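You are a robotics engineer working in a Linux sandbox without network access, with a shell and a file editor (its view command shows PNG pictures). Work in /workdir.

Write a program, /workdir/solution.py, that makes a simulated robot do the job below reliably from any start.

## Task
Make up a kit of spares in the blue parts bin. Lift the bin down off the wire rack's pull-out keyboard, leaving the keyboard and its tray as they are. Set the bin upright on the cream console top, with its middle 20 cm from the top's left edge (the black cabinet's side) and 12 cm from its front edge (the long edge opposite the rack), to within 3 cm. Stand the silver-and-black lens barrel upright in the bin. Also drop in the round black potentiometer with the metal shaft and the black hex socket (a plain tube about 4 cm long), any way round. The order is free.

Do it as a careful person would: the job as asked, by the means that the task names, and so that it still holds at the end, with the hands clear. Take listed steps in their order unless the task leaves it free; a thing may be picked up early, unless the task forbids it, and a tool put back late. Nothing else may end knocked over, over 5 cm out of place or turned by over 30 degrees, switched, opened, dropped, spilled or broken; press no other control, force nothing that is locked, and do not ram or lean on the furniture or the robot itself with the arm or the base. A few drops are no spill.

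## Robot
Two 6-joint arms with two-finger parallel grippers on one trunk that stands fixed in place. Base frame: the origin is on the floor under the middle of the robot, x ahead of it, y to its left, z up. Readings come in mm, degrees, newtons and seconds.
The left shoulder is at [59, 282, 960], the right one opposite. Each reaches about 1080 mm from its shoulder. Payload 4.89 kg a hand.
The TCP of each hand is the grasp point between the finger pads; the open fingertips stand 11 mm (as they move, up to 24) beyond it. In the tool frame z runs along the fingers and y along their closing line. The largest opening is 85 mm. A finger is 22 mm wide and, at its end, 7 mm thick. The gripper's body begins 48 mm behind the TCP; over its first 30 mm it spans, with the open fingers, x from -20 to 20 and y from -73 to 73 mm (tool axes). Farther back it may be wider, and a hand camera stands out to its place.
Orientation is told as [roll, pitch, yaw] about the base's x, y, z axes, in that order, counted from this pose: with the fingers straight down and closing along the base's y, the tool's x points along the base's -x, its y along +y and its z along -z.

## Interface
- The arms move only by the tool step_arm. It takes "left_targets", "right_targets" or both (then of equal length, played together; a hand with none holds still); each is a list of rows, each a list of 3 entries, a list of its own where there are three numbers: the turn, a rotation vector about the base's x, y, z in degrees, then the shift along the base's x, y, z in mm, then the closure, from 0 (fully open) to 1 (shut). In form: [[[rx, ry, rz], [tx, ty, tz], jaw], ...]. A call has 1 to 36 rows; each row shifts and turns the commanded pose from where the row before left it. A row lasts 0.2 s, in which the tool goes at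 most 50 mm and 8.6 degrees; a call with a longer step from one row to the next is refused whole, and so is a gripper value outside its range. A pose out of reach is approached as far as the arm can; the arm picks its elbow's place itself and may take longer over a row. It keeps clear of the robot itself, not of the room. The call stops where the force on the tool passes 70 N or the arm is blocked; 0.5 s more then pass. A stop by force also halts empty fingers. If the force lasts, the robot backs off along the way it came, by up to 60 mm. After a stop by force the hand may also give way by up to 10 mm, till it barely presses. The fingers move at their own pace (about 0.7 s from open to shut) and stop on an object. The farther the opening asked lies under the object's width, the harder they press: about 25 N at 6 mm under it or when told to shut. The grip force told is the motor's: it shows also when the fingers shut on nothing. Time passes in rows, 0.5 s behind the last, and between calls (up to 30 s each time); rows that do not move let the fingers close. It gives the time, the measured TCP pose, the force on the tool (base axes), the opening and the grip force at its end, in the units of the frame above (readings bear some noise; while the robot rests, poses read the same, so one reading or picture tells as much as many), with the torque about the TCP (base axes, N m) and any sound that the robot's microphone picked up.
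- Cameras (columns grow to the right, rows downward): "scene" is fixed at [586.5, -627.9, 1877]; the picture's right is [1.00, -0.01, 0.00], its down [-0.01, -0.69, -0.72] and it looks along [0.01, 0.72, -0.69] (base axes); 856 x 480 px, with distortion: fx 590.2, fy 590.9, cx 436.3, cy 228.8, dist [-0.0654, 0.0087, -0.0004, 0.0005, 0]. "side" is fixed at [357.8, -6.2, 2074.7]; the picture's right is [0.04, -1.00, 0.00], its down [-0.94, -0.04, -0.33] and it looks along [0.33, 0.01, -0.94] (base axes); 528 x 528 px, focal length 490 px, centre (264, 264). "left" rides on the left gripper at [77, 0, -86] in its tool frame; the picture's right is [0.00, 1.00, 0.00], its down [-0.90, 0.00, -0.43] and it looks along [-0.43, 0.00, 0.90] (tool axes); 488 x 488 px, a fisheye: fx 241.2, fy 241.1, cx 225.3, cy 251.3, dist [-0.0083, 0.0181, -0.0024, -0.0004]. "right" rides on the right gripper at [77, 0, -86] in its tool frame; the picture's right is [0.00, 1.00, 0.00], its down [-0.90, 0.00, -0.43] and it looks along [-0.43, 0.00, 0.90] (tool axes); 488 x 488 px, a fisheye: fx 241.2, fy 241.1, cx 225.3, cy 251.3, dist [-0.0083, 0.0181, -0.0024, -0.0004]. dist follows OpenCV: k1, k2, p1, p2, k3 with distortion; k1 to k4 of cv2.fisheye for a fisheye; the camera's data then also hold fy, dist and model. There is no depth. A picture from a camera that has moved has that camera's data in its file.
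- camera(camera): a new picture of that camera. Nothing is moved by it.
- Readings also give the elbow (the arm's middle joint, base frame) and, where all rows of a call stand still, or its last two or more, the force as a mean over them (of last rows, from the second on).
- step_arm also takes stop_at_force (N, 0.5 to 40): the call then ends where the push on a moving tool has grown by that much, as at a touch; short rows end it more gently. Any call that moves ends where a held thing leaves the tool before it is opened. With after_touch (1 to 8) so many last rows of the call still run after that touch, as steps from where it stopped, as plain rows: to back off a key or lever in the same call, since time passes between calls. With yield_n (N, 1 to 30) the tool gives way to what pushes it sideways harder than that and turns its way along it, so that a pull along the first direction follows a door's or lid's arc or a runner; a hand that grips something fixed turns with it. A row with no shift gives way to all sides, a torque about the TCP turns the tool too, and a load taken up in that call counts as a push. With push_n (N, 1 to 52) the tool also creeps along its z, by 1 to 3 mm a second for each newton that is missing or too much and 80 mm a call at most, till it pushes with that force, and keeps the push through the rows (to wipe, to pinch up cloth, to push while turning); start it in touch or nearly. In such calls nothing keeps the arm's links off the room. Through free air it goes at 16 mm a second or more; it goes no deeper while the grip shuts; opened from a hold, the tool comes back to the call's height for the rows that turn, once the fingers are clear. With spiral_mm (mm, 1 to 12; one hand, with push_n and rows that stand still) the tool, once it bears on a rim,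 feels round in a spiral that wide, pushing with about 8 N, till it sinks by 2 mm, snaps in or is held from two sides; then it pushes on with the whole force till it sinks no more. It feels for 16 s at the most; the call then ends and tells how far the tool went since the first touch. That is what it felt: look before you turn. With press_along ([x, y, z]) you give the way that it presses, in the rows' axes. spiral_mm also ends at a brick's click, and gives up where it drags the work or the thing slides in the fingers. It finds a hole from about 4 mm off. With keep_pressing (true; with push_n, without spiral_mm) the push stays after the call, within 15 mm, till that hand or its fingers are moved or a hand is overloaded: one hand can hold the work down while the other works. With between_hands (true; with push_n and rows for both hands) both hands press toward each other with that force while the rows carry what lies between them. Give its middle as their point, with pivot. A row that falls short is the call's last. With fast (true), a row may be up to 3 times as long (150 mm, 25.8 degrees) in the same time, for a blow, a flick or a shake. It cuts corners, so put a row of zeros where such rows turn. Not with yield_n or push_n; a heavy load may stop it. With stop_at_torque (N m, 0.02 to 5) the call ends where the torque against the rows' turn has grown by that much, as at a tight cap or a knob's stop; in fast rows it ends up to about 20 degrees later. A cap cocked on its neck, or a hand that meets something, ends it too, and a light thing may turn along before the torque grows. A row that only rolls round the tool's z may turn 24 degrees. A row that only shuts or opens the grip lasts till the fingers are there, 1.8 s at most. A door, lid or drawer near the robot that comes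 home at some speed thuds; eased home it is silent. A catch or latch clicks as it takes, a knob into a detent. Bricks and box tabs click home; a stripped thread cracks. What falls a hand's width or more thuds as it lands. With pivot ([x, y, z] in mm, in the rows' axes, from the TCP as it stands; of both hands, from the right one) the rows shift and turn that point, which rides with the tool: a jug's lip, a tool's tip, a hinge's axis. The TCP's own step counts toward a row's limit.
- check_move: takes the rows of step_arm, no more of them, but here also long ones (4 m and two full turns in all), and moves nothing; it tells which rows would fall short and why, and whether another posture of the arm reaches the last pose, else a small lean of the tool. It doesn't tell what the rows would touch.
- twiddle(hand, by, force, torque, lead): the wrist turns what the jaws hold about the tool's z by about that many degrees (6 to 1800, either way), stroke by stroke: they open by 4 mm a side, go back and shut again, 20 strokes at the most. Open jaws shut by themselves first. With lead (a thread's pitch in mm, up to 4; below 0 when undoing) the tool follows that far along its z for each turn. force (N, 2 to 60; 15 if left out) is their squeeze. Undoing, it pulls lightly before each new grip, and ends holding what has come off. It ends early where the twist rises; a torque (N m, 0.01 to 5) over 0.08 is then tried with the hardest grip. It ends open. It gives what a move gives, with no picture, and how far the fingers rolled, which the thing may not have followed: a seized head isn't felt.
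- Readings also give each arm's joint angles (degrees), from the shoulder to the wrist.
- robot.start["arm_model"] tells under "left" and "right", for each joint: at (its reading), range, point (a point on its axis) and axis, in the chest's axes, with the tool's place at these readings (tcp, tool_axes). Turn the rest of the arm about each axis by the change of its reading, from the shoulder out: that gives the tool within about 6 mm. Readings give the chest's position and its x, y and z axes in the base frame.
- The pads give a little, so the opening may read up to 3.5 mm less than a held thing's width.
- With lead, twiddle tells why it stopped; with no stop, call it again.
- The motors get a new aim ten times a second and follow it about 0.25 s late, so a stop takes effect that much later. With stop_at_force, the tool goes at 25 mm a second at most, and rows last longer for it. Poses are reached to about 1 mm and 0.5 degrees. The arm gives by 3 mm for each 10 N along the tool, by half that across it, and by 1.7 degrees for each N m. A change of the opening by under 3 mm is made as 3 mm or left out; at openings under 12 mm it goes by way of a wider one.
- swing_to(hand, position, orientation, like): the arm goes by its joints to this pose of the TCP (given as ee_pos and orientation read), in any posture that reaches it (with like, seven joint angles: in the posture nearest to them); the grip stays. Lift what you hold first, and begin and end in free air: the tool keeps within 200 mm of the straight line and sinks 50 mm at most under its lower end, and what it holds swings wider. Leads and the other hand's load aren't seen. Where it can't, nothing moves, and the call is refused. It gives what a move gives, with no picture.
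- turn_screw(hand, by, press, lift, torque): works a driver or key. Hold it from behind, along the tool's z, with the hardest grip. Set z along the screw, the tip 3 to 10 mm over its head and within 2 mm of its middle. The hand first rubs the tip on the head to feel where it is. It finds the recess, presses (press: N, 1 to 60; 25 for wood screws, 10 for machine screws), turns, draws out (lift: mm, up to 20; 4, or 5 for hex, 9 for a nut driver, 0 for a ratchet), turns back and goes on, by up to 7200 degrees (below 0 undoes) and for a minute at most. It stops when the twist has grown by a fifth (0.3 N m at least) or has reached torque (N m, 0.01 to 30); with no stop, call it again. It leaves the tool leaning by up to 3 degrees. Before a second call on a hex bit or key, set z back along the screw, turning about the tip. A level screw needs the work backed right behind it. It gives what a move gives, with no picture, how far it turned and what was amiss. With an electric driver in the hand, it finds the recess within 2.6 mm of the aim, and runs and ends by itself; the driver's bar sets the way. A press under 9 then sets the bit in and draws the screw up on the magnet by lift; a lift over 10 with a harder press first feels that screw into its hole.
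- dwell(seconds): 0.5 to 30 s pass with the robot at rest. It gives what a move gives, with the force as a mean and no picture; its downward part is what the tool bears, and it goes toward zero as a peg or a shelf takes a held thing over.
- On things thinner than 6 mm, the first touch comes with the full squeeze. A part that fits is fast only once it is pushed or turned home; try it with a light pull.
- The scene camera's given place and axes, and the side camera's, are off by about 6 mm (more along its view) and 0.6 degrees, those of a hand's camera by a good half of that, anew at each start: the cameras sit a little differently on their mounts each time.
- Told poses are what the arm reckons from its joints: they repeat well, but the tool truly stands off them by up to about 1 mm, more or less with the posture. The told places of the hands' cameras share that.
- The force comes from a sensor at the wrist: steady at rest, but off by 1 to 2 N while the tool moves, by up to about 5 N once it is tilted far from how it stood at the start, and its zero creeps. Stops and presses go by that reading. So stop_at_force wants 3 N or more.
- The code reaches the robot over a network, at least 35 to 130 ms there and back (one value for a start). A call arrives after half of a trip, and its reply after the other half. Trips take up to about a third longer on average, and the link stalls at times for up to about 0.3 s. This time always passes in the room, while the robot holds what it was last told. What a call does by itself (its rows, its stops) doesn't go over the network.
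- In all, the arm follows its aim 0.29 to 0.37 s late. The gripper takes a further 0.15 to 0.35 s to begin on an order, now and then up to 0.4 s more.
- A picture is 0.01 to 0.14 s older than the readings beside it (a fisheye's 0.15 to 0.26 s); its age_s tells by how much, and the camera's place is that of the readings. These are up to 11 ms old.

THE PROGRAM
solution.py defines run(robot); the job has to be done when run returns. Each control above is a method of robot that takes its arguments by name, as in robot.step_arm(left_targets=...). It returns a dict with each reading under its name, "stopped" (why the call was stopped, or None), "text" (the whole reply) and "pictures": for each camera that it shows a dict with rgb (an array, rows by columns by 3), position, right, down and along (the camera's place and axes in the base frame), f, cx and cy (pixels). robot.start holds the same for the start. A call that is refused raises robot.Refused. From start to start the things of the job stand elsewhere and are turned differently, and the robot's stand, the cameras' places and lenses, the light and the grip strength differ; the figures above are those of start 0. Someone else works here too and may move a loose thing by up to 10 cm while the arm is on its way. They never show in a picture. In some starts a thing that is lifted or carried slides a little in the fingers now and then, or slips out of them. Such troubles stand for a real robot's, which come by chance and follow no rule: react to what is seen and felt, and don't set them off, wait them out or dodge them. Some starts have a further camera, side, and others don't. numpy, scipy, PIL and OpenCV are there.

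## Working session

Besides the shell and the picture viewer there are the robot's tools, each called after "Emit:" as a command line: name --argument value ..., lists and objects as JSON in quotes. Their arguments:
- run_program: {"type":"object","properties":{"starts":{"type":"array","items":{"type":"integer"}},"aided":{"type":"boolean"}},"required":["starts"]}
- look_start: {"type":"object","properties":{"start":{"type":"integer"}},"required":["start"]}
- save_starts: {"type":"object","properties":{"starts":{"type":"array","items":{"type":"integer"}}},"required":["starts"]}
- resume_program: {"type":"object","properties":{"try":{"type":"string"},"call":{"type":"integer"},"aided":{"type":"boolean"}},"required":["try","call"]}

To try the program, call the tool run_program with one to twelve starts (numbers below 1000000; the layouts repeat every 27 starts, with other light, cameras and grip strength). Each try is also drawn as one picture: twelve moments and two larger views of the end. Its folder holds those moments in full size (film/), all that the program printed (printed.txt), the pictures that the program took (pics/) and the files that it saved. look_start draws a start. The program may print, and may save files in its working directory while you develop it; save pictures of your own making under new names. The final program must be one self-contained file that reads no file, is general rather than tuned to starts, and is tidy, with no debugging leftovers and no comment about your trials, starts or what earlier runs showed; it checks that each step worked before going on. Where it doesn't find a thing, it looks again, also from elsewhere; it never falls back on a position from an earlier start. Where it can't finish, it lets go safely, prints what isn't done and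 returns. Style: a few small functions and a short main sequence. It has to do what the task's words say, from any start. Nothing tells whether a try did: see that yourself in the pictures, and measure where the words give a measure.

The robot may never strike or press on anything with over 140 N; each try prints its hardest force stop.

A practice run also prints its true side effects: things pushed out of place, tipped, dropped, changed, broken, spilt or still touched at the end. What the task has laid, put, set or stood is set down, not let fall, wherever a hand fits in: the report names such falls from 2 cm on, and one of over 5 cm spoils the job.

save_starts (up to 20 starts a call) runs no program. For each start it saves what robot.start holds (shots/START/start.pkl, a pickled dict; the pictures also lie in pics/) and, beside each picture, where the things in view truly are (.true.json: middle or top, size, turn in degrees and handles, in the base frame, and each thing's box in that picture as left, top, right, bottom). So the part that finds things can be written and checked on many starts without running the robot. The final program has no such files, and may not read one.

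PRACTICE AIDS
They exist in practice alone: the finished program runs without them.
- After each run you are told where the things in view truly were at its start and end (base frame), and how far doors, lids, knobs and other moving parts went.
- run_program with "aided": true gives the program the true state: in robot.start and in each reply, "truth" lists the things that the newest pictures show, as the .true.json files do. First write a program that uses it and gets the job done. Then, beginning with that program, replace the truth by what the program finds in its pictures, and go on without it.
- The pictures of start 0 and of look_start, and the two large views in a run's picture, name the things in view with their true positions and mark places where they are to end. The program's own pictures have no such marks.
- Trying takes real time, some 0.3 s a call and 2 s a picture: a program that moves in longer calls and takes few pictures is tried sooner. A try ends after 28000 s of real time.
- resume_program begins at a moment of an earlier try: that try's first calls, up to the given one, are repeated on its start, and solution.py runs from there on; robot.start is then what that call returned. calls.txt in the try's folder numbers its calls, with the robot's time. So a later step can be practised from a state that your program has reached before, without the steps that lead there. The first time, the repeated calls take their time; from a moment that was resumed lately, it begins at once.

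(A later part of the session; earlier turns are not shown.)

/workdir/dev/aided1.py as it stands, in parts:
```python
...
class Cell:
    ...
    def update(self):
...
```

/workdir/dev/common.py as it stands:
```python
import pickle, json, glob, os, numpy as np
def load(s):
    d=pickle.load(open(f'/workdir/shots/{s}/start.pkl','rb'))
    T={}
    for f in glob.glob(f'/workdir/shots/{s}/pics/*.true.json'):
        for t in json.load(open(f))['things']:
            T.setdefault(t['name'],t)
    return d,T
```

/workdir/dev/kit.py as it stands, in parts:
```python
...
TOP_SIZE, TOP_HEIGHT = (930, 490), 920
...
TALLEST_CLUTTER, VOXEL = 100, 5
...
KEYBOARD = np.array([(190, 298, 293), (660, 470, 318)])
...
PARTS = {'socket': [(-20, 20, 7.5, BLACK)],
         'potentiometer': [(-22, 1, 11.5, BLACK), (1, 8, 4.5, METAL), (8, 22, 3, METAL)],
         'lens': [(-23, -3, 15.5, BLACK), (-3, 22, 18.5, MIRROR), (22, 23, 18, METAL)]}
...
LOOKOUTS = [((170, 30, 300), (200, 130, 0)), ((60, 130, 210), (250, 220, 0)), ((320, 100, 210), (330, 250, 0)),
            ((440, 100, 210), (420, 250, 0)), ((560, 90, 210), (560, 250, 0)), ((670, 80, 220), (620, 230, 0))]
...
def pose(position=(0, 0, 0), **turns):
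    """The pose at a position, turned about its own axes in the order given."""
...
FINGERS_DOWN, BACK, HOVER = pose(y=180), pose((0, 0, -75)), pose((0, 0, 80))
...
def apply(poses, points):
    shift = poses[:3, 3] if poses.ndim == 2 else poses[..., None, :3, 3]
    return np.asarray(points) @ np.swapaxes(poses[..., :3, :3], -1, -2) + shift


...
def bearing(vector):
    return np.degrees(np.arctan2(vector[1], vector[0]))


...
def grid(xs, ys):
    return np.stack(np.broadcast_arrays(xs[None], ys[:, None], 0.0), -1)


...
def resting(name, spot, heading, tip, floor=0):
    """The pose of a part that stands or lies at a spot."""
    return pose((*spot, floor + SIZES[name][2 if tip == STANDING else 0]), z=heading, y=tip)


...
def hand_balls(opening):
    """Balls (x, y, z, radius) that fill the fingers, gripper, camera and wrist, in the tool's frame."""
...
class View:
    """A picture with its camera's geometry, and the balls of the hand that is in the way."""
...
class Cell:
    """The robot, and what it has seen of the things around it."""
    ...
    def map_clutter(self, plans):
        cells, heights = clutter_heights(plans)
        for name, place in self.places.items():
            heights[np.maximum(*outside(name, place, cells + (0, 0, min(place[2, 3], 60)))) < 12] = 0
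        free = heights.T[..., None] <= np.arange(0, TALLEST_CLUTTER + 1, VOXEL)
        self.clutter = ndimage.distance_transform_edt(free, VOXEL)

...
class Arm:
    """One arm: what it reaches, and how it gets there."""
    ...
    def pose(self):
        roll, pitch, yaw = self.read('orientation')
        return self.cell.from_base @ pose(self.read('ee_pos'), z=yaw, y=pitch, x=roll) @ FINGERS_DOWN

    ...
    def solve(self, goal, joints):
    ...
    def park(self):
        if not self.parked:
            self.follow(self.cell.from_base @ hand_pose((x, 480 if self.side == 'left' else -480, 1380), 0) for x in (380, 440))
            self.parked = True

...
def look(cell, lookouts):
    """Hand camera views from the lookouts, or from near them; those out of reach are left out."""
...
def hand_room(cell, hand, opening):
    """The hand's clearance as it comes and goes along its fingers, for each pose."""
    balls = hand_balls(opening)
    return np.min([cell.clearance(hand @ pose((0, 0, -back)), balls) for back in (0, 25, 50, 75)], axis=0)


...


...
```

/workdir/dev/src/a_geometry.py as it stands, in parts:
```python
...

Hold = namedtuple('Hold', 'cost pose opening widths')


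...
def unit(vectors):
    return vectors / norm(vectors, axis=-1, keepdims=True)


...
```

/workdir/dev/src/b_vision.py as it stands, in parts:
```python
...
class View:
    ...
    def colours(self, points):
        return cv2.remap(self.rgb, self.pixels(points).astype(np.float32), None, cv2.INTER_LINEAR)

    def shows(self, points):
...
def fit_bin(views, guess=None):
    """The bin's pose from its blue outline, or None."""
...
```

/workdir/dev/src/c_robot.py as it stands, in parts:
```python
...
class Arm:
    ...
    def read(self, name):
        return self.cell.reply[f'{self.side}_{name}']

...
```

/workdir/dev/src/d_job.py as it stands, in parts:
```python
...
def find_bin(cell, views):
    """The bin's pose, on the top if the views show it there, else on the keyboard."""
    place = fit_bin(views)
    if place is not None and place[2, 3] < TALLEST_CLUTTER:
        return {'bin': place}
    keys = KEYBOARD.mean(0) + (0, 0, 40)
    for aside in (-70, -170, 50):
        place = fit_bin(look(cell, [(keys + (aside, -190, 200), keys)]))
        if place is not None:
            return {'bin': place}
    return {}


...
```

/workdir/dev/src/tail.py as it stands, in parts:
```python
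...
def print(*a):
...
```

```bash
    if not (arm.move(grasp, stop_at_force=5) and hold.widths[0] < arm.grip(0) < hold.widths[1]):
        arm.grip(hold.opening)
        arm.move(grasp @ BACK)
        raise Trouble(f'the {name} was missed')
    arm.load, arm.origin = thing_balls(name, inv(hold.pose)), grasp
    for back in (np.eye(4), BACK):
        arm.move(pose((0, 0, 8)) @ grasp @ back, stop_at_force=20)
    if not arm.holding:
        raise Trouble(f'the {name} slipped out')


def set_down(arm, depth):
    """Lowers what is held until it rests, at most by the depth, lets go and draws the fingers off it."""
    arm.move(pose((0, 0, -depth)) @ arm.pose, 4, stop_at_force=7)
    arm.grip(max(arm.read('gripper_width') + 18, 30))
    arm.load = arm.load[:0]
    arm.move(arm.pose @ BACK)


def move_thing(cell, name, goals):
    cell.handled = name
    arm, hold, goal = plan_move(cell, name, goals)
    pick(cell, arm, name, hold)
    arm.travel([HOVER @ goal @ hold.pose])
    if name != 'bin' and in_bin(cell.places['bin'], goal[:3, 3]):
        track(cell, arm, 'bin')
    if not (arm.move(pose((0, 0, 30)) @ goal @ hold.pose) and arm.holding):
        raise Trouble(f'the {name} did not get to its place')
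    set_down(arm, 45)
    cell.places[name], cell.handled = goal, None


def let_go(cell):
    """After a failed step: what is still held goes back where it came from, or down where it is."""
    for arm in cell.arms:
        if arm.holding:
            with suppress(Trouble):
                arm.travel([HOVER @ arm.origin])
            set_down(arm, arm.pose[2, 3])
        arm.load = arm.load[:0]
    cell.handled = None


# ---------------------------------------------------------------- the job

def move_part(cell, name, spots, floor):
    """Sets a part down at the best of the spots, which come as (cost, spot); the lens is stood up."""
    tip = STANDING if name == 'lens' else posture(cell.places[name])
    move_thing(cell, name, [(cost, resting(name, spot[:2], heading, tip, floor)) for cost, spot in spots for heading in range(0, 360, 20)])


def place_bin(cell):
    """Sets the bin on its place, or first moves a part that lies there aside."""
    for name in PARTS.keys() & cell.places.keys():
        middle = cell.places[name][:3, 3]
        if outside('bin', pose(BIN_GOAL), middle)[0] < SIZES[name][0] - 5 and not in_bin(cell.places['bin'], middle):
            return move_part(cell, name, [(0, spot) for spot in product(range(350, 700, 40), (60, 100, 140))], 0)
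    move_thing(cell, 'bin', [(norm(shift), pose(BIN_GOAL + (*shift, 0), z=turn))
                             for shift in product(range(-12, 13, 4), repeat=2) for turn in (0, 180)])


def stow(cell, name):
    """Sets a part in the bin, apart from the others."""
    level = pose(cell.places['bin'][:3, 3], z=(bearing(cell.places['bin'][:, 0]) + 90) % 180 - 90)
    spots = product(range(-60, 61, 20), range(-30, 31, 30))
    move_part(cell, name, [(norm(np.subtract(spot, SPOTS_IN_BIN[name])) / 8, apply(level, (*spot, 0))) for spot in spots], BIN_FLOOR)


def unfinished(places):
    """The things that were not seen where and as they are to end."""
    bin_place = places.get('bin')
    done = {name for name in PARTS.keys() & places.keys()
            if in_bin(bin_place, places[name][:3, 3]) and (name != 'lens' or posture(places[name]) == STANDING)}
    if bin_place is not None and distance(bin_place, pose(BIN_GOAL)) < 22 and bin_place[2, 2] > 0.99:
        done.add('bin')
    return [name for name in SIZES if name not in done]


def make_kit(cell):
    """Surveys and does one step, over and over, so that each step is checked and done again if need be."""
    tries = Counter()
    for _ in range(20):
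        try:
            survey(cell)
            todo = unfinished(cell.places)
            doable = [name for name in (['bin'] if 'bin' in todo else todo) if name in cell.places and tries[name] < 6]
            if not doable:
                return
            name = min(doable, key=lambda name: tries[name] // 3)
            tries[name] += 1
            place_bin(cell) if name == 'bin' else stow(cell, name)
        except Trouble as trouble:
            print(f'Looking again: {trouble}.')
            let_go(cell)


def run(robot):
    cell = Cell(robot)
    try:
        find_console(cell)
        make_kit(cell)
        for arm in cell.arms:
            arm.park()
    except Trouble as trouble:
        print(f'Stopping: {trouble}.')
    todo = unfinished(cell.places)
    print(f'Not in place: the {", the ".join(todo)}.' if todo else 'The kit is made up.')
E
cat > tail.py <<'E'


# ======== development logging
import pickle as _pk, time as _tm, builtins as _bi, traceback as _tb
np.set_printoptions(precision=1, suppress=True, linewidth=200)
_out = None
_L = []
_T = {}
_S = dict(tag='', cell=None, t0=0)
_N = {'socket': 'hex socket', 'potentiometer': 'ten turn potentiometer', 'lens': 'focus lens', 'bin': 'parts bin'}
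def log(*a):
    c = _S['cell']; _bi.print(f"{c.reply.get('time', 0):5.0f}" if c else '', *a, file=_out, flush=True)
def print(*a):
    log('PRINT', *a); _bi.print(*a)
def _true(c, n):
    t = _T.get(_N[n])
    if t is None: return None
    return apply(c.from_base, t['centre'] if n != 'bin' else np.add(t['top'], (0, 0, 26)))
_seen = {}
def _picture(self, name):
    r = self.robot.camera(camera=name); _T.update({t['name']: t for t in r.get('truth', [])})
    for n in _N:
        if _N[n] in _T:
            p = np.array(_T[_N[n]].get('centre') or _T[_N[n]]['top'])
            if n in _seen and norm(p - _seen[n]) > 5 and n != self.handled: log('   TRUTH moved', n, _true(self, n), 'by', round(norm(p - _seen[n])))
            _seen[n] = p
    tr = _T.get('keyboard tray', {}).get('now')
    if tr and tr != _S.get('tr', 200): log('   TRAY', tr); _S['tr'] = tr
    pic = dict(r['pictures'][name])
    _L.append(dict(cam=name, tag=_S['tag'], pic=pic, truth=dict(_T), now=r.get('truth', []), from_base=self.from_base, places=dict(self.places),
                   load=next((a.load for a in self.arms if a.side == name), None), state={k: v for k, v in self.reply.items() if k not in ('pictures', 'truth')}))
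    return r['pictures'][name]
Cell.picture = _picture
def _wrap(name, before=None, after=None, owner=None):
    f = getattr(owner, name) if owner else globals()[name]
    def g(*a, **k):
        if before: before(*a, **k)
        r = f(*a, **k)
        if after: after(r, *a, **k)
        return r
    setattr(owner, name, g) if owner else globals().__setitem__(name, g)
def _tag(t): _S['tag'] = t
def _after_survey(r, c):
    o = []
    for n in SIZES:
        t = _true(c, n); p = c.places.get(n)
        o.append(f'{n[:3]} ' + ('NONE' if p is None else f'{p[:3, 3].round()}{"" if n == "bin" else "SL"[posture(p) > 0]}' + (f' e{norm(p[:3, 3] - t):.0f}' if t is not None else '')))
    log('survey', _S['n'], *o, f'cpu {_tm.process_time() - _S["t0"]:.0f}')
def _before_survey(c): _S['n'] = _S.get('n', 0) + 1; _tag(f'survey{_S["n"]}')
def _after_console(r, c):
    if 'console top' in _T:
        t = _T['console top']; e = c.from_base @ pose(t['top'], z=t['yaw']) @ pose((-300, -170, 0)); log('console err', e[:2, 3], round(bearing(e[:, 0]), 2), 'yaw', t['yaw'])
def _after_plan(r, c, n, goals):
    arm, hold, goal = r; g = c.places[n] @ hold.pose
    log('plan', n, arm.side, f'cost {hold.cost:.1f} op {hold.opening} head {bearing(g[:, 1]) - 90:.0f} z', g[:3, 2].round(2).tolist(), f'room {hand_room(c, g, hold.opening):.0f} goal', goal[:3, 3].round(), f'room {hand_room(c, goal @ hold.pose, hold.opening):.0f} cpu {_tm.process_time() - _S["t0"]:.0f}')
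def _after_send(r, a, rows, **k):
    rep = a.cell.reply; snd = [l for l in rep['text'].split('\n') if 'sound' in l or 'hear' in l]
    if r or snd: log('   stop', a.side, a.pose[:3, 3].round(), 'w', a.read('gripper_width'), 'F', a.read('contact_force'), '' if r and 'as much as was asked' in r else str(r)[:160], snd or '')
_wrap('survey', _before_survey, _after_survey)
_wrap('find_console', lambda c: (_S.update(cell=c), _tag('console')), _after_console)
_wrap('search_top', after=lambda r, p: log('top score', round(float(r[0]), 2)))
_wrap('fit_top', after=lambda r, p: log('top fit', round(float(r[0]), 2), r[1][:2, 3]))
_wrap('find_bin', lambda c, v: _tag('keys'), lambda r, c, v: _tag(f'survey{_S["n"]}'))
_wrap('track', lambda c, a, n: _tag('track_' + n), lambda r, c, a, n: log('   track', n, r[:3, 3], 'err', '' if _true(c, n) is None else (r @ c.places[n])[:3, 3] - _true(c, n)))
_wrap('plan_move', after=_after_plan)
_wrap('pick', after=lambda r, c, a, n, h: log('   picked', n, 'w', a.read('gripper_width'), 'gf', a.read('grasp_force')))
_wrap('set_down', lambda a, d: log('   lowering from', a.pose[:3, 3].round(), 'w', a.read('gripper_width')))
_wrap('send', after=_after_send, owner=Arm)
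_run = run
def run(robot):
    global _out
    _out = open('out.txt', 'w'); _T.update({t['name']: t for t in robot.start.get('truth', [])}); _S['t0'] = _tm.process_time()
    try: _run(robot)
    except Exception: log(_tb.format_exc()); raise
    finally:
        for l in _L: l['pic']['png'] = cv2.imencode('.png', l['pic'].pop('rgb'))[1]
        _pk.dump(_L, open('log.pkl', 'wb'))
E
cat > ../build.sh <<'E'
#!/bin/sh
cd /workdir/dev
cat src/a_geometry.py src/b_vision.py src/c_robot.py src/d_job.py > kit.py
if [ "$1" = final ]; then cp kit.py ../solution.py; else cat kit.py src/tail.py > ../solution.py; fi
python3 -c "import kit" && wc -l kit.py
E
chmod +x ../build.sh; ../build.sh; df -h /workdir | tail -1; du -sh /workdir/runs/*
```

```text
837 kit.py
/dev/vda        252G  1.9G   80G   3% /
26M	/workdir/runs/003_start0
22M	/workdir/runs/004_start0
61M	/workdir/runs/005_start0
50M	/workdir/runs/006_start10
48M	/workdir/runs/006_start3
50M	/workdir/runs/006_start4
50M	/workdir/runs/006_start5
```

```bash
cd /workdir/dev; ls -la src; ./build.sh; wc -l ../solution.py; ls ../runs
```

```text
total 64
drwxr-xr-x 2 agent agent  4096 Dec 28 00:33 .
drwxr-xr-x 3 agent agent  4096 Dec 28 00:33 ..
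-rw-r--r-- 1 agent agent  6450 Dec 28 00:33 a_geometry.py
-rw-r--r-- 1 agent agent 13638 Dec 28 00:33 b_vision.py
-rw-r--r-- 1 agent agent  8565 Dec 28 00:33 c_robot.py
-rw-r--r-- 1 agent agent 11414 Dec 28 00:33 d_job.py
-rw-r--r-- 1 agent agent  4599 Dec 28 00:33 tail.py
837 kit.py
914 ../solution.py
003_start0
004_start0
005_start0
006_start10
006_start3
006_start4
006_start5
```

```bash
cd /workdir/dev; cat > mock.py <<'E'
"""kinematic mock: checks reach/routes/plans on saved starts; pictures come from a log"""
import sys, time, pickle, kit
from kit import *
from common import load
np.set_printoptions(precision=1,suppress=True,linewidth=200)
N={'socket':'hex socket','potentiometer':'ten turn potentiometer','lens':'focus lens'}
class Mock:
    def __init__(s,start): s.start=start; s.state=dict(start); s.rows=0; s.calls=0; s.width=None
    def step_arm(s,left_targets=None,right_targets=None,**k):
        side='left' if left_targets else 'right'; rows=left_targets or right_targets; s.calls+=1; s.rows+=len(rows)
        arm=next(a for a in s.cell.arms if a.side==side); st=s.state=dict(s.state); s.cell.reply=st
        P=inv(s.cell.from_base)@arm.pose; j=np.delete(st[side+'_joint angles'],2); lim=arm.limits.copy(); arm.limits=lim+(-7,7)
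        for t,sh,jaw in rows:
            assert norm(t)<8.6 and norm(sh)<50
            P[:3,:3]=Rotation.from_rotvec(t,degrees=True).as_matrix()@P[:3,:3]; P[:3,3]+=sh
            j2,_=arm.solve(s.cell.from_base@P,j)
            if j2 is None: print('   IKFAIL',side,(s.cell.from_base@P)[:3,3],j)
            else: j=j2
        arm.limits=lim
        y,p,r=Rotation.from_matrix((P@inv(FINGERS_DOWN))[:3,:3]).as_euler('ZYX',degrees=True)
        st.update({side+'_ee_pos':P[:3,3],side+'_orientation':[r,p,y],side+'_joint angles':np.insert(j,2,0),side+'_gripper_width':85*(1-jaw) if jaw<1 else s.width,'stopped':None})
        return st
def setup(n):
    d,T=load(n); m=Mock(d); c=Cell(m); m.cell=c; t=T['console top']
    c.from_base=inv(pose(t['top'],z=t['yaw'])@pose((-300,-170,0)))
    L=apply(c.from_base,T['focus lens']['centre']) if 'focus lens' in T else (330,100,23)
    c.truth={'bin':pose((400,368,346),x=4.5),'socket':resting('socket',(538,234),125,90),'potentiometer':resting('potentiometer',(572,270),155,90),'lens':resting('lens',L[:2],0,0)}
    return m,c
def fake_heights(plans):
    cells=grid(*(np.arange(0,s,VOXEL) for s in TOP_SIZE)); h=np.zeros(cells.shape[:2],int)
    if not plans: return cells,h+100
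    for a,b,z in[((478,150),(515,188),72),((490,128),(532,168),75),((508,108),(548,148),72),((615,245),(745,420),75),((450,275),(530,375),18),((320,215),(378,290),8),((360,290),(400,345),25),((0,420),(930,490),100)]:
        h[((cells[...,:2]>=a)&(cells[...,:2]<=b)).all(-1)]=z
    return cells,h
if __name__=='__main__':
  kit.clutter_heights=fake_heights; kit.track=lambda *a:np.eye(4)
  Arm.view=lambda a:(a.side[0],apply(a.pose,(77,0,-86)))
  pm=kit.plan_move
  def plan(c,n,g):
    t=time.time(); arm,hold,goal=r=pm(c,n,g); G=c.places[n]@hold.pose; c.robot.width=hold.widths[0]+3
    print('  ',n[:3],arm.side[0],f'c{hold.cost:.0f} op{hold.opening:.0f} h{bearing(G[:,1])-90:.0f} tilt{np.degrees(np.arccos(-G[2,2])):.0f} r{hand_room(c,G,hold.opening):.0f}',goal[:2,3].round(),f'{time.time()-t:.0f}s',end=''); return r
  kit.plan_move=plan
  sd=kit.set_down; kit.set_down=lambda a,d:sd(a,30)
  for n in map(int,sys.argv[1:]):
    m,c=setup(n); t=time.time(); c.places={}
    def sv(first=False):
        V=look(c,LOOKOUTS)
        if first:
            keys=KEYBOARD.mean(0)+(0,0,40); V+=look(c,[(keys+(-70,-190,200),keys)]); c.places=c.truth
        c.map_clutter([1]); want=[l[0] for l in LOOKOUTS]+[KEYBOARD.mean(0)+(-70,-190,240)]
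        print('\n',n,' '.join(f'{s}{norm(e-w):.0f}' for (s,e),w in zip(V,want)),end='')
    try:
        sv(True); place_bin(c)
        for name in PARTS: sv(); stow(c,name)
        for a in c.arms: a.park()
    except Trouble as e: print('TROUBLE',e)
    print(f'\n calls {m.calls} simtime {m.rows*.2+m.calls*.6:.0f} cpu {time.time()-t:.0f}')
E
timeout 550 python3 mock.py 0 4 3
```

```text
 0 r0 r0 r0 r0 r0 r0   bin l c6 op36 h0 tilt30 r8 [200. 120.] 1s
 0 r0 r0 r0 r0 r0 r0   soc r c10 op37 h-260 tilt13 r6 [240. 150.] 1s
 0 r0 r0 r0 r0 r0 r0   pot r c25 op66 h-103 tilt42 r-1 [260.  90.] 1s
 0 r0 r0 r0 r0 r0 r0   len r c0 op59 h0 tilt0 r15 [160. 120.] 1s
 calls 94 simtime 174 cpu 9

 4 r0 r0 r0 r0 r0 r0 r0   bin r c5 op36 h90 tilt10 r12 [200. 120.] 0s
 4 r0 r0 r0 r0 r0 r0   soc r c10 op37 h-260 tilt13 r6 [240. 150.] 1s
 4 r0 r0 r0 r0 r0 r0   pot r c37 op45 h-239 tilt61 r2 [140.  90.] 1s
 4 r0 r0 r0 r0 r0 r0   len r c1 op59 h90 tilt12 r5 [180. 150.] 1s
 calls 91 simtime 142 cpu 8

 3 r0 r0 r0 r0 r0 r0 r76   bin r c10 op36 h90 tilt34 r12 [200. 120.] 0s
 3 r0 r0 r0 r0 r0 r0   soc r c10 op37 h-260 tilt13 r6 [240. 150.] 1s
 3 r0 r0 r0 r0 r0 r0   pot r c25 op66 h-103 tilt42 r-1 [260.  90.] 1sTROUBLE the right arm has no clear way

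 calls 63 simtime 99 cpu 8
```

```bash
cd /workdir/dev; python3 - <<'E'
import re
p='src/d_job.py'; s=open(p).read()
s=s.replace("""    keys = KEYBOARD.mean(0) + (0, 0, 40)
    for aside in (-70, -170, 50):
        place = fit_bin(look(cell, [(keys + (aside, -190, 200), keys)]))
""","""    for lookout in KEYBOARD_LOOKOUTS:
        place = fit_bin(look(cell, [lookout]))
""")
open(p,'w').write(s)
p='src/a_geometry.py'; s=open(p).read()
s=s.replace("""
Hold = named""","""KEYBOARD_LOOKOUTS = [((x, y, 490), KEYBOARD.mean(0) + (0, 0, 40)) for x, y in ((350, 190), (270, 230), (480, 190))]

Hold = named""")
open(p,'w').write(s)
s=open('mock.py').read()
s=s.replace("keys=KEYBOARD.mean(0)+(0,0,40); V+=look(c,[(keys+(-70,-190,200),keys)])","V+=look(c,KEYBOARD_LOOKOUTS)").replace("+[KEYBOARD.mean(0)+(-70,-190,240)]","+[l[0] for l in KEYBOARD_LOOKOUTS]")
s=s.replace("for name in PARTS: sv()","for name in ([] if 'B' in sys.argv[1] else PARTS): sv()").replace("sys.argv[1:]):","sys.argv[2:]):")
open('mock.py','w').write(s)
E
./build.sh; timeout 550 python3 mock.py B $(seq 0 26) | grep -v -e calls -e '^$'
```

```text
837 kit.py
 0 r0 r0 r0 r0 r0 r0 r0 r32 r76   bin l c6 op36 h0 tilt30 r8 [200. 120.] 1s
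 1 r0 r0 r0 r0 r0 r0 r0 r32 r32   bin l c5 op36 h0 tilt25 r7 [200. 120.] 1s
 2 r0 r0 r0 r0 r0 r0 r0 r0 r0   bin r c10 op36 h90 tilt34 r12 [200. 120.] 0s
 3 r0 r0 r0 r0 r0 r0 r0 r0 r0   bin r c10 op36 h90 tilt34 r12 [200. 120.] 0s
 4 r0 r0 r0 r0 r0 r0 r0 r0 r0   bin r c5 op36 h90 tilt10 r12 [200. 120.] 0s
 5 r0 r0 r0 r0 r0 r0 r0 r32 r0   bin l c7 op36 h90 tilt20 r11 [200. 120.] 1s
 6 r0 r0 r0 r0 r0 r0 r0 r32 r0   bin l c7 op36 h90 tilt20 r11 [200. 120.] 0s
 7 r0 r0 r0 r0 r0 r0 r0 r32 r32   bin l c5 op36 h0 tilt25 r7 [200. 120.] 1s
 8 r0 r0 r0 r0 r0 r0 r32 l0   bin l c8 op36 h90 tilt24 r11 [200. 120.] 0s
 9 r0 r0 r0 r0 r0 r0 r0 r0 r0   bin r c10 op36 h90 tilt34 r12 [200. 120.] 0s
 10 r0 r0 r0 r0 r0 r0 r76 l0   bin l c7 op36 h0 tilt35 r8 [200. 120.] 0s
 11 r0 r0 r0 r0 r0 r0 r0 r32 r0   bin l c7 op36 h90 tilt20 r11 [200. 120.] 1s
 12 r0 r0 r0 r0 r0 r0 r0 r0 r0   bin r c5 op36 h90 tilt10 r12 [200. 120.] 0s
 13 r0 r0 r0 r0 r0 r0 r0 r0 r0   bin r c10 op36 h90 tilt34 r12 [200. 120.] 0s
 14 r0 r0 r0 r0 r0 r0 r76 l0   bin l c5 op36 h0 tilt25 r7 [200. 120.] 0s
 15 r0 r0 r0 r0 r0 r0 r0 r32 r76   bin l c6 op36 h0 tilt30 r8 [200. 120.] 1s
 16 r0 r0 r0 r0 r0 r0 r0 r32 r76   bin l c6 op36 h0 tilt30 r8 [200. 120.] 1s
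 17 r0 r0 r0 r0 r0 r0 r0 r32 r32   bin l c5 op36 h0 tilt25 r7 [200. 120.] 1s
 18 r0 r0 r0 r0 r0 r0 r0 r32 r32   bin l c5 op36 h0 tilt25 r7 [200. 120.] 1s
 19 r0 r0 r0 r0 r0 r0 r0 r0 r0   bin r c10 op36 h90 tilt34 r12 [200. 120.] 0s
 20 r0 r0 r0 r0 r0 r0 r76 l0   bin l c7 op36 h0 tilt35 r8 [200. 120.] 1s
 21 r0 r0 r0 r0 r0 r0 r0 r32 r0   bin l c7 op36 h90 tilt20 r11 [200. 120.] 1s
 22 r0 r0 r0 r0 r0 r0 r0 r0 r0   bin r c10 op36 h90 tilt34 r12 [200. 120.] 0s
 23 r0 r0 r0 r0 r0 r0 r0 r0 r0   bin r c10 op36 h90 tilt34 r12 [200. 120.] 0s
 24 r0 r0 r0 r0 r0 r0 r0 r32 r32   bin l c5 op36 h0 tilt25 r7 [200. 120.] 1s
 25 r0 r0 r0 r0 r0 r0 r76 l0   bin l c5 op36 h0 tilt25 r7 [200. 120.] 0s
 26 r0 r0 r0 r0 r0 r0 r32 l0   bin l c8 op36 h90 tilt24 r11 [200. 120.] 0s
```

Emit:
run_program --starts '[40,31]' --aided true

```text
start 40: the program ran to its end; ended at 290 s after 168 calls; force stops 0; side effects: none; picture: runs/007_start40/film.png
truly, at the start (base frame, mm): parts bin top [754.0, 118.0, 1240.0], turned -45.0 degrees; console top top [544.0, 49.0, 920.0], turned -45.0 degrees; focus lens middle [529.0, -133.0, 943.0], turned -143.0 degrees; ten turn potentiometer middle [808.0, -73.0, 931.0], turned -70.0 degrees; hex socket middle [758.0, -74.0, 927.0], turned 80.0 degrees; tray keyboard escape key middle [682.0, 296.0, 1237.0], slid to -0.0 (shut 0.0, open 3.0); tray keyboard space key middle [704.0, 130.0, 1229.0], slid to -0.0 (shut 0.0, open 3.0); tape measure middle [676.0, -116.0, 958.0], turned -45.0 degrees; record sheet middle [672.0, -132.0, 920.0], its own corners [[563.0, -130.0, 920.0], [662.0, -240.0, 920.0], [781.0, -133.0, 920.0], [682.0, -23.0, 921.0]], 100% lying open; monitor menu button middle [737.0, 373.0, 1372.0], slid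 to -0.0 (shut 0.0, open 2.0); gauge bar middle [762.0, -235.0, 922.0], turned -125.0 degrees; monitor minus button middle [754.0, 355.0, 1372.0], slid to -0.0 (shut 0.0, open 2.0); monitor plus button middle [772.0, 338.0, 1372.0], slid to -0.0 (shut 0.0, open 2.0); keyboard tray middle [753.0, 89.0, 1195.0], slid to 200.0 (shut 0.0, open 200.0); steel straightedge middle [800.0, -244.0, 923.0], turned -125.0 degrees; steel tweezers middle [681.0, 289.0, 923.0], turned -45.0 degrees
truly, at the end (base frame, mm): parts bin top [441.0, 83.0, 924.0], turned -45.0 degrees; console top top [544.0, 49.0, 920.0], turned -45.0 degrees; focus lens middle [529.0, -133.0, 943.0], turned -143.0 degrees; ten turn potentiometer middle [416.0, 60.0, 935.0], turned 12.0 degrees; hex socket middle [489.0, 78.0, 931.0], turned 41.0 degrees; right cabinet door middle [449.0, 765.0, 1331.0], turned to 0.0 degrees (shut 0.0, open 96.0); monitor menu button middle [737.0, 373.0, 1372.0], slid to -0.0 (shut 0.0, open 2.0); tray keyboard escape key middle [682.0, 296.0, 1237.0], slid to -0.0 (shut 0.0, open 3.0); monitor minus button middle [754.0, 355.0, 1372.0], slid to -0.0 (shut 0.0, open 2.0); cabinet handle middle [304.0, 858.0, 1266.0], turned to -0.0 degrees (shut 0.0, open 80.0); monitor plus button middle [772.0, 338.0, 1372.0], slid to -0.0 (shut 0.0, open 2.0); monitor size button middle [790.0, 320.0, 1372.0], slid to -0.0 (shut 0.0, open 2.0)
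truly, parts that move: tray keyboard escape key slides from 0 (shut) to 3 (open) mm: -0 at the start, -0 to -0 on the way, -0 at the end; tray keyboard space key slides from 0 (shut) to 3 (open) mm: -0 at the start, -0 to -0 on the way, -0 at the end; monitor menu button slides from 0 (shut) to 2 (open) mm: -0 at the start, -0 to -0 on the way, -0 at the end; monitor minus button slides from 0 (shut) to 2 (open) mm: -0 at the start, -0 to -0 on the way, -0 at the end; monitor plus button slides from 0 (shut) to 2 (open) mm: -0 at the start, -0 to -0 on the way, -0 at the end; keyboard tray slides from 0 (shut) to 200 (open) mm: 200 at the start, 200 to 200 on the way, 200 at the end; right cabinet door turns from 0 (shut) to 96 (open) degrees: 0 at the start, 0 to 0 on the way, 0 at the end; cabinet handle turns from 0 (shut) to 80 (open) degrees: -0 at the start, -0 to -0 on the way, -0 at the end
Not in place: the potentiometer, the lens.

start 31: the program ran to its end; ended at 353 s after 205 calls; force stops 0; side effects: none; picture: runs/007_start31/film.png
truly, at the start (base frame, mm): parts bin top [717.0, -500.0, 1240.0], turned -90.0 degrees; console top top [520.0, -400.0, 920.0], turned -90.0 degrees; focus lens middle [582.0, -331.0, 943.0], turned 136.0 degrees; ten turn potentiometer middle [620.0, -673.0, 931.0], turned -115.0 degrees; hex socket middle [584.0, -638.0, 927.0], turned 35.0 degrees; cabinet handle middle [922.0, 341.0, 1266.0], turned to -0.0 degrees (shut 0.0, open 80.0)
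truly, at the end (base frame, mm): parts bin top [475.0, -295.0, 924.0], turned -90.0 degrees; console top top [520.0, -400.0, 920.0], turned -90.0 degrees; focus lens middle [473.0, -248.0, 947.0], turned 178.0 degrees; ten turn potentiometer middle [483.0, -337.0, 938.0], turned -177.0 degrees; hex socket middle [506.0, -333.0, 931.0], turned -25.0 degrees; tray keyboard space key middle [690.0, -456.0, 1229.0], slid to -0.0 (shut 0.0, open 3.0); keyboard tray middle [695.0, -520.0, 1195.0], slid to 200.0 (shut 0.0, open 200.0); tray keyboard enter key middle [728.0, -577.0, 1232.0], slid to -0.0 (shut 0.0, open 3.0); tray keyboard middle [733.0, -526.0, 1217.0], turned -90.0 degrees
truly, parts that move: cabinet handle turns from 0 (shut) to 80 (open) degrees: -0 at the start, -0 to -0 on the way, -0 at the end; fuse case lid turns from 0 (shut) to 160 (open) degrees: -0 at the start, -0 to -0 on the way, -0 at the end; tray keyboard space key slides from 0 (shut) to 3 (open) mm: -0 at the start, -0 to -0 on the way, -0 at the end; keyboard tray slides from 0 (shut) to 200 (open) mm: 200 at the start, 200 to 200 on the way, 200 at the end; tray keyboard escape key slides from 0 (shut) to 3 (open) mm: -0 at the start, -0 to -0 on the way, -0 at the end; tip box lid turns from 0 (shut) to 150 (open) degrees: -0 at the start, -0 to -0 on the way, -0 at the end; tape hook slides from 0 (shut) to 280 (open) mm: 0 at the start, 0 to 0 on the way, 0 at the end; probe needle case lid turns from 0 (shut) to 160 (open) degrees: -0 at the start, -0 to -0 on the way, -0 at the end
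Looking again: the socket slipped out.
Not in place: the socket, the potentiometer.
```

```bash
cd /workdir/runs; cat 007_start40/out.txt; cat 007_start31/out.txt
```

```text
    0 top score 3.4
    7 top fit 0.66 [-0.3  6.5]
    7 console err [0.8 1.2] -0.07 yaw -45.0
   44 survey 1 bin [401. 365. 350.] e5 soc [542. 235.   8.]L e2 pot [576. 270.  12.]L e2 len NONE cpu 15
   44 plan bin left cost 3.0 op 36 head 0 z [0.27, 0.09, -0.96] room 10 goal [200. 120.  30.] room 33 cpu 15
   62    track bin [-4.2 -5.   1.6] err [-3.9 -8.2  5.2]
   73    picked bin w 2.8 gf 26.7
   80    lowering from [201.  47.  76.] w 2.8
   83    stop left [201.  47.  52.] w 2.8 F [0.9, -1.1, 0.1]  
   94    TRUTH moved bin [203.3 121.5  30. ] by 447
  127 survey 2 bin [205. 121.  31.] e2 soc [542. 235.   8.]L e2 pot [576. 271.  12.]L e2 len NONE cpu 31
  127 plan socket right cost 7.0 op 37.0 head -248 z [0.01, 0.23, -0.97] room 10 goal [245. 151.  12.] room 14 cpu 32
  142    track socket [-0.1  0.6  0. ] err [2.1 0.6 0.5]
  152    picked socket w 14.0 gf 30.4
  155    track bin [ 0.7 -0.7  1.4] err [ 1.9 -1.2  2.5]
  157    lowering from [242. 146.  64.] w 14.0
  159    stop right [242. 147.  34.] w 14.0 F [-1.0, -0.1, 0.5]  
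  165    TRUTH moved socket [241.6 152.6  11. ] by 79
  199 survey 3 bin [205. 120.  32.] e3 soc [243. 152.  12.]L e2 pot [576. 271.  12.]L e2 len NONE cpu 48
  199 plan potentiometer right cost 10.0 op 45.0 head -29 z [-0.28, 0.35, -0.89] room 9 goal [205.  90.  16.] room 11 cpu 49
  216    track potentiometer [0.2 0.4 0. ] err [2.1 0.6 0.5]
  227    picked potentiometer w 23.2 gf 30.6
  234    track bin [ 2.7  0.7 -1.5] err [ 3.6 -1.5  0.2]
  235    lowering from [218. 105.  64.] w 23.2
  238    stop right [218. 105.  34.] w 23.2 F [1.6, 0.4, 0.4]  
  244    TRUTH moved potentiometer [202.6  88.3  15. ] by 81
  277 survey 4 bin [205. 120.  32.] e3 soc [243. 152.  12.]L e2 pot NONE len NONE cpu 66
  290 PRINT Not in place: the potentiometer, the lens.
    0 top score 2.37
    8 top fit 0.64 [ 7.  -2.9]
    8 console err [5.  4.9] -0.25 yaw -90.0
   29 survey 1 bin [401. 362. 346.] e10 soc [544. 231.   8.]L e6 pot [578. 266.  12.]L e7 len [234. 232.  23.]S e5 cpu 6
   29 plan bin right cost 4.0 op 36 head 90 z [0.0, 0.08, -1.0] room 12 goal [200. 120.  30.] room 35 cpu 7
   36    track bin [ 1.9 -2.6  4.3] err [ -3.7 -10.4   4.5]
   48    picked bin w 2.8 gf 35.4
   56    lowering from [102. 120.  76.] w 2.8
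   58    stop right [101. 120.  51.] w 2.8 F [-0.1, 0.1, -0.6]  
   65    TRUTH moved bin [200.5 129.   30. ] by 448
   79 survey 2 bin [198. 123.  30.] e7 soc [544. 231.   8.]L e6 pot [579. 266.  12.]L e7 len [234. 230.  23.]S e7 cpu 12
   79 plan socket right cost 7.0 op 37.0 head -248 z [0.01, 0.23, -0.97] room 11 goal [237. 154.  12.] room 14 cpu 13
   88    track socket [ 0.4 -0.6  0. ] err [ 0.3 -6.5  0.5]
   96    stop right [543. 221.  54.] w 0.0 F [-0.8, -0.3, -0.2] stopped in row 2 (right hand): the held thing left the tool; the commanded pose is now the measured one 
   96 PRINT Looking again: the socket slipped out.
  102    TRUTH moved socket [538.  235.5   7. ] by 6
  117 survey 3 bin [197. 123.  30.] e7 soc [538. 229.   8.]L e6 pot [579. 266.  12.]L e6 len [234. 230.  23.]S e6 cpu 19
  117 plan socket right cost 5.2 op 37.0 head -258 z [-0.06, 0.3, -0.95] room 10 goal [237. 154.  12.] room 14 cpu 20
  125    track socket [-0.9 -0.5  0. ] err [-1.1 -6.5  0.5]
  136    picked socket w 16.0 gf 39.8
  139    track bin [-0.2  0.3  1. ] err [-3.3 -5.6  0.7]
  141    lowering from [234. 148.  61.] w 16.0
  143    stop right [234. 148.  31.] w 16.0 F [-1.0, -0.2, 0.9]  
  150    TRUTH moved socket [239.7 158.9  11. ] by 79
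  184 survey 4 bin [198. 123.  30.] e7 soc NONE pot [578. 266.  12.]L e6 len [233. 231.  23.]S e7 cpu 35
  184 plan potentiometer right cost 14.2 op 45.0 head -234 z [-0.04, 0.37, -0.93] room 11 goal [238. 124.  16.] room 14 cpu 36
  199    track potentiometer [ 3. -1.  0.] err [ 1.7 -6.8  0.5]
  210    picked potentiometer w 23.2 gf 39.7
  214    track bin [ 0.1 -1.3  0.7] err [-2.6 -7.3  0.6]
  215    lowering from [239. 108.  65.] w 22.8
  218    stop right [239. 108.  35.] w 22.8 F [-0.7, -0.1, 0.9]  
  224    TRUTH moved potentiometer [242.6 136.8  18. ] by 77
  260 survey 5 bin [198. 123.  30.] e6 soc NONE pot NONE len [233. 231.  23.]S e7 cpu 54
  260 plan lens right cost 1.0 op 59.0 head 90 z [0.0, 0.21, -0.98] room 2 goal [158. 122.  27.] room 14 cpu 54
  277    track lens [ 2.9 -1.8  0. ] err [-1. -7.  0.]
  289    picked lens w 36.4 gf 39.3
  292    track bin [ 4.7 -2.2  1.9] err [ 2.4 -8.3  2.1]
  293    lowering from [160. 120.  70.] w 36.4
  296    stop right [160. 121.  40.] w 36.4 F [-0.5, 0.0, 0.7]  
  303    TRUTH moved lens [153.5 127.2  27. ] by 80
  342 survey 6 bin [198. 123.  30.] e6 soc NONE pot NONE len [149. 122.  27.]S e7 cpu 70
  353 PRINT Not in place: the socket, the potentiometer.
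```

```bash
cd /workdir/dev; cat > bench.py <<'E'
import sys, glob, pickle, time, importlib, kit
from kit import *
np.set_printoptions(precision=1,suppress=True,linewidth=220)
N={'socket':'hex socket','potentiometer':'ten turn potentiometer','lens':'focus lens','bin':'parts bin'}
def logs(pat):
    for f in sorted(glob.glob(f'/workdir/runs/{pat}/log.pkl')):
        yield f.split('/')[-2],pickle.load(open(f,'rb'))
def rgb(l): return l['pic']['rgb'] if 'rgb' in l['pic'] else cv2.imdecode(l['pic']['png'],1)
def hand(l):
    st=l['state']; h=l['cam']; r,p,y=st[h+'_orientation']; return l['from_base']@pose(st[h+'_ee_pos'],z=y,y=p,x=r)@FINGERS_DOWN
def view(l):
    b=hand_balls(l['state'][l['cam']+'_gripper_width'])
    if l.get('load') is not None: b=np.vstack([b,l['load']])
    return View(dict(l['pic'],rgb=rgb(l)),l['from_base'],np.c_[apply(hand(l),b[:,:3]),b[:,3]])
def true(l,n):
    t=l['truth'].get(N[n])
    if t is None: return None
    return apply(l['from_base'],t['centre'] if n!='bin' else np.add(t['top'],(0,0,26)))
def truebin(l): return pose(true(l,'bin'),z=l['truth']['parts bin']['yaw']+bearing(l['from_base'][:,0]))
def tagged(L,t): return [l for l in L if l['tag']==t]
def mont(name,ims,n=3):
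    while len(ims)%n: ims=ims+[ims[0]*0]
    cv2.imwrite('/workdir/v/'+name,np.vstack([np.hstack(ims[i:i+n]) for i in range(0,len(ims),n)])[...,::-1],[1,88])
E
python3 - <<'E'
from bench import *
ims=[]
for pat,t in (('007_start40','survey4'),('007_start31','survey6')):
    for n,L in logs(pat): ims+=[cv2.resize(rgb(l),(330,330),interpolation=cv2.INTER_AREA) for l in tagged(L,t)]
mont('m0.jpg',ims,6)
E
ls -la --time-style=full-iso ../runs/007_start40 ../runs/007_start31 | grep -e log.pkl -e solution
```

```text
-rw-r--r--  1 agent agent 23928808 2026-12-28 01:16:27.269817065 +0000 log.pkl
-rw-r--r--  1 agent agent    44719 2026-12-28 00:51:17.308935829 +0000 solution.py
-rw-r--r--  1 agent agent 22212588 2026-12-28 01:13:02.153809569 +0000 log.pkl
-rw-r--r--  1 agent agent    44719 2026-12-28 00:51:18.403553394 +0000 solution.py
```

View /workdir/v/m0.jpg

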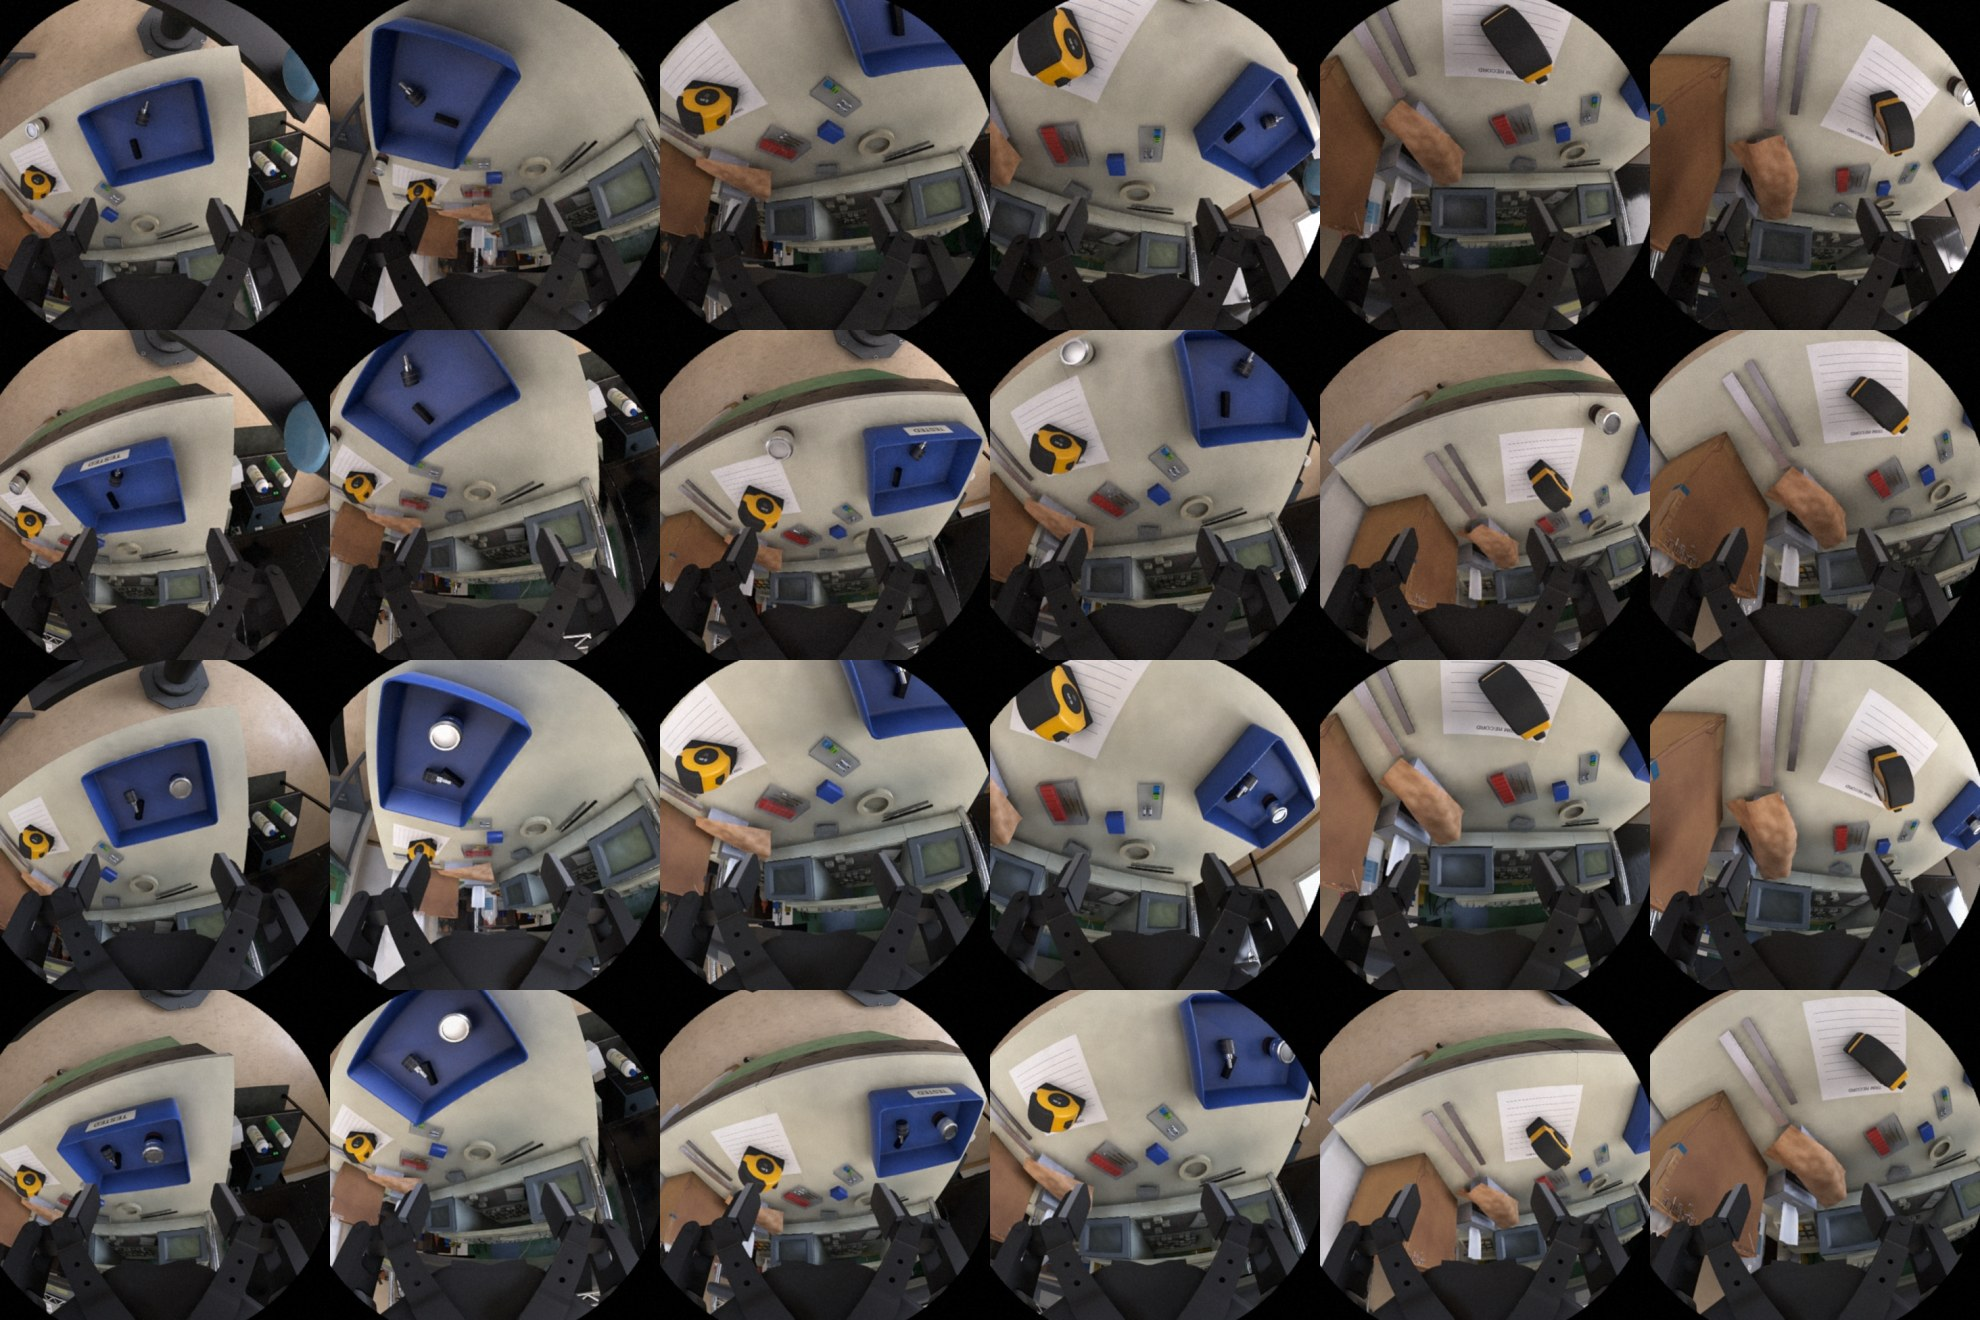

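```bash
cd /workdir/dev; cat > crops.py <<'E'
from bench import *
def crop(l,n,half=42,out=110):
    v=view(l); p=true(l,n)
    if p is None or not v.shows(p[None])[0] or norm(p-v.eye)>380: return None
    a=unit(p-v.eye); x=unit(np.cross(a,(0,0.01,1))); y=np.cross(a,x); s=np.linspace(-half,half,out)
    return v.colours(p+s[None,:,None]*x+s[:,None,None]*y)
if __name__=='__main__':
    ims=[]
    for n,L in logs(sys.argv[1]):
        c=[crop(l,sys.argv[2]) for l in L if l['cam']!='scene' and 'held' not in l['tag']]; c=[x for x in c if x is not None]
        ims+=[c[i] for i in np.linspace(0,len(c)-1,16).astype(int)]
    mont('m0.jpg',ims,16)
E
python3 crops.py '00[567]_*' lens; cp ../v/m0.jpg ../v/m1.jpg; python3 crops.py '00[567]_*' potentiometer; python3 -c "
import cv2,numpy as np
cv2.imwrite('../v/m0.jpg',np.vstack([cv2.imread('../v/m1.jpg'),cv2.imread('../v/m0.jpg')]))"
```

```text
(no output)
```

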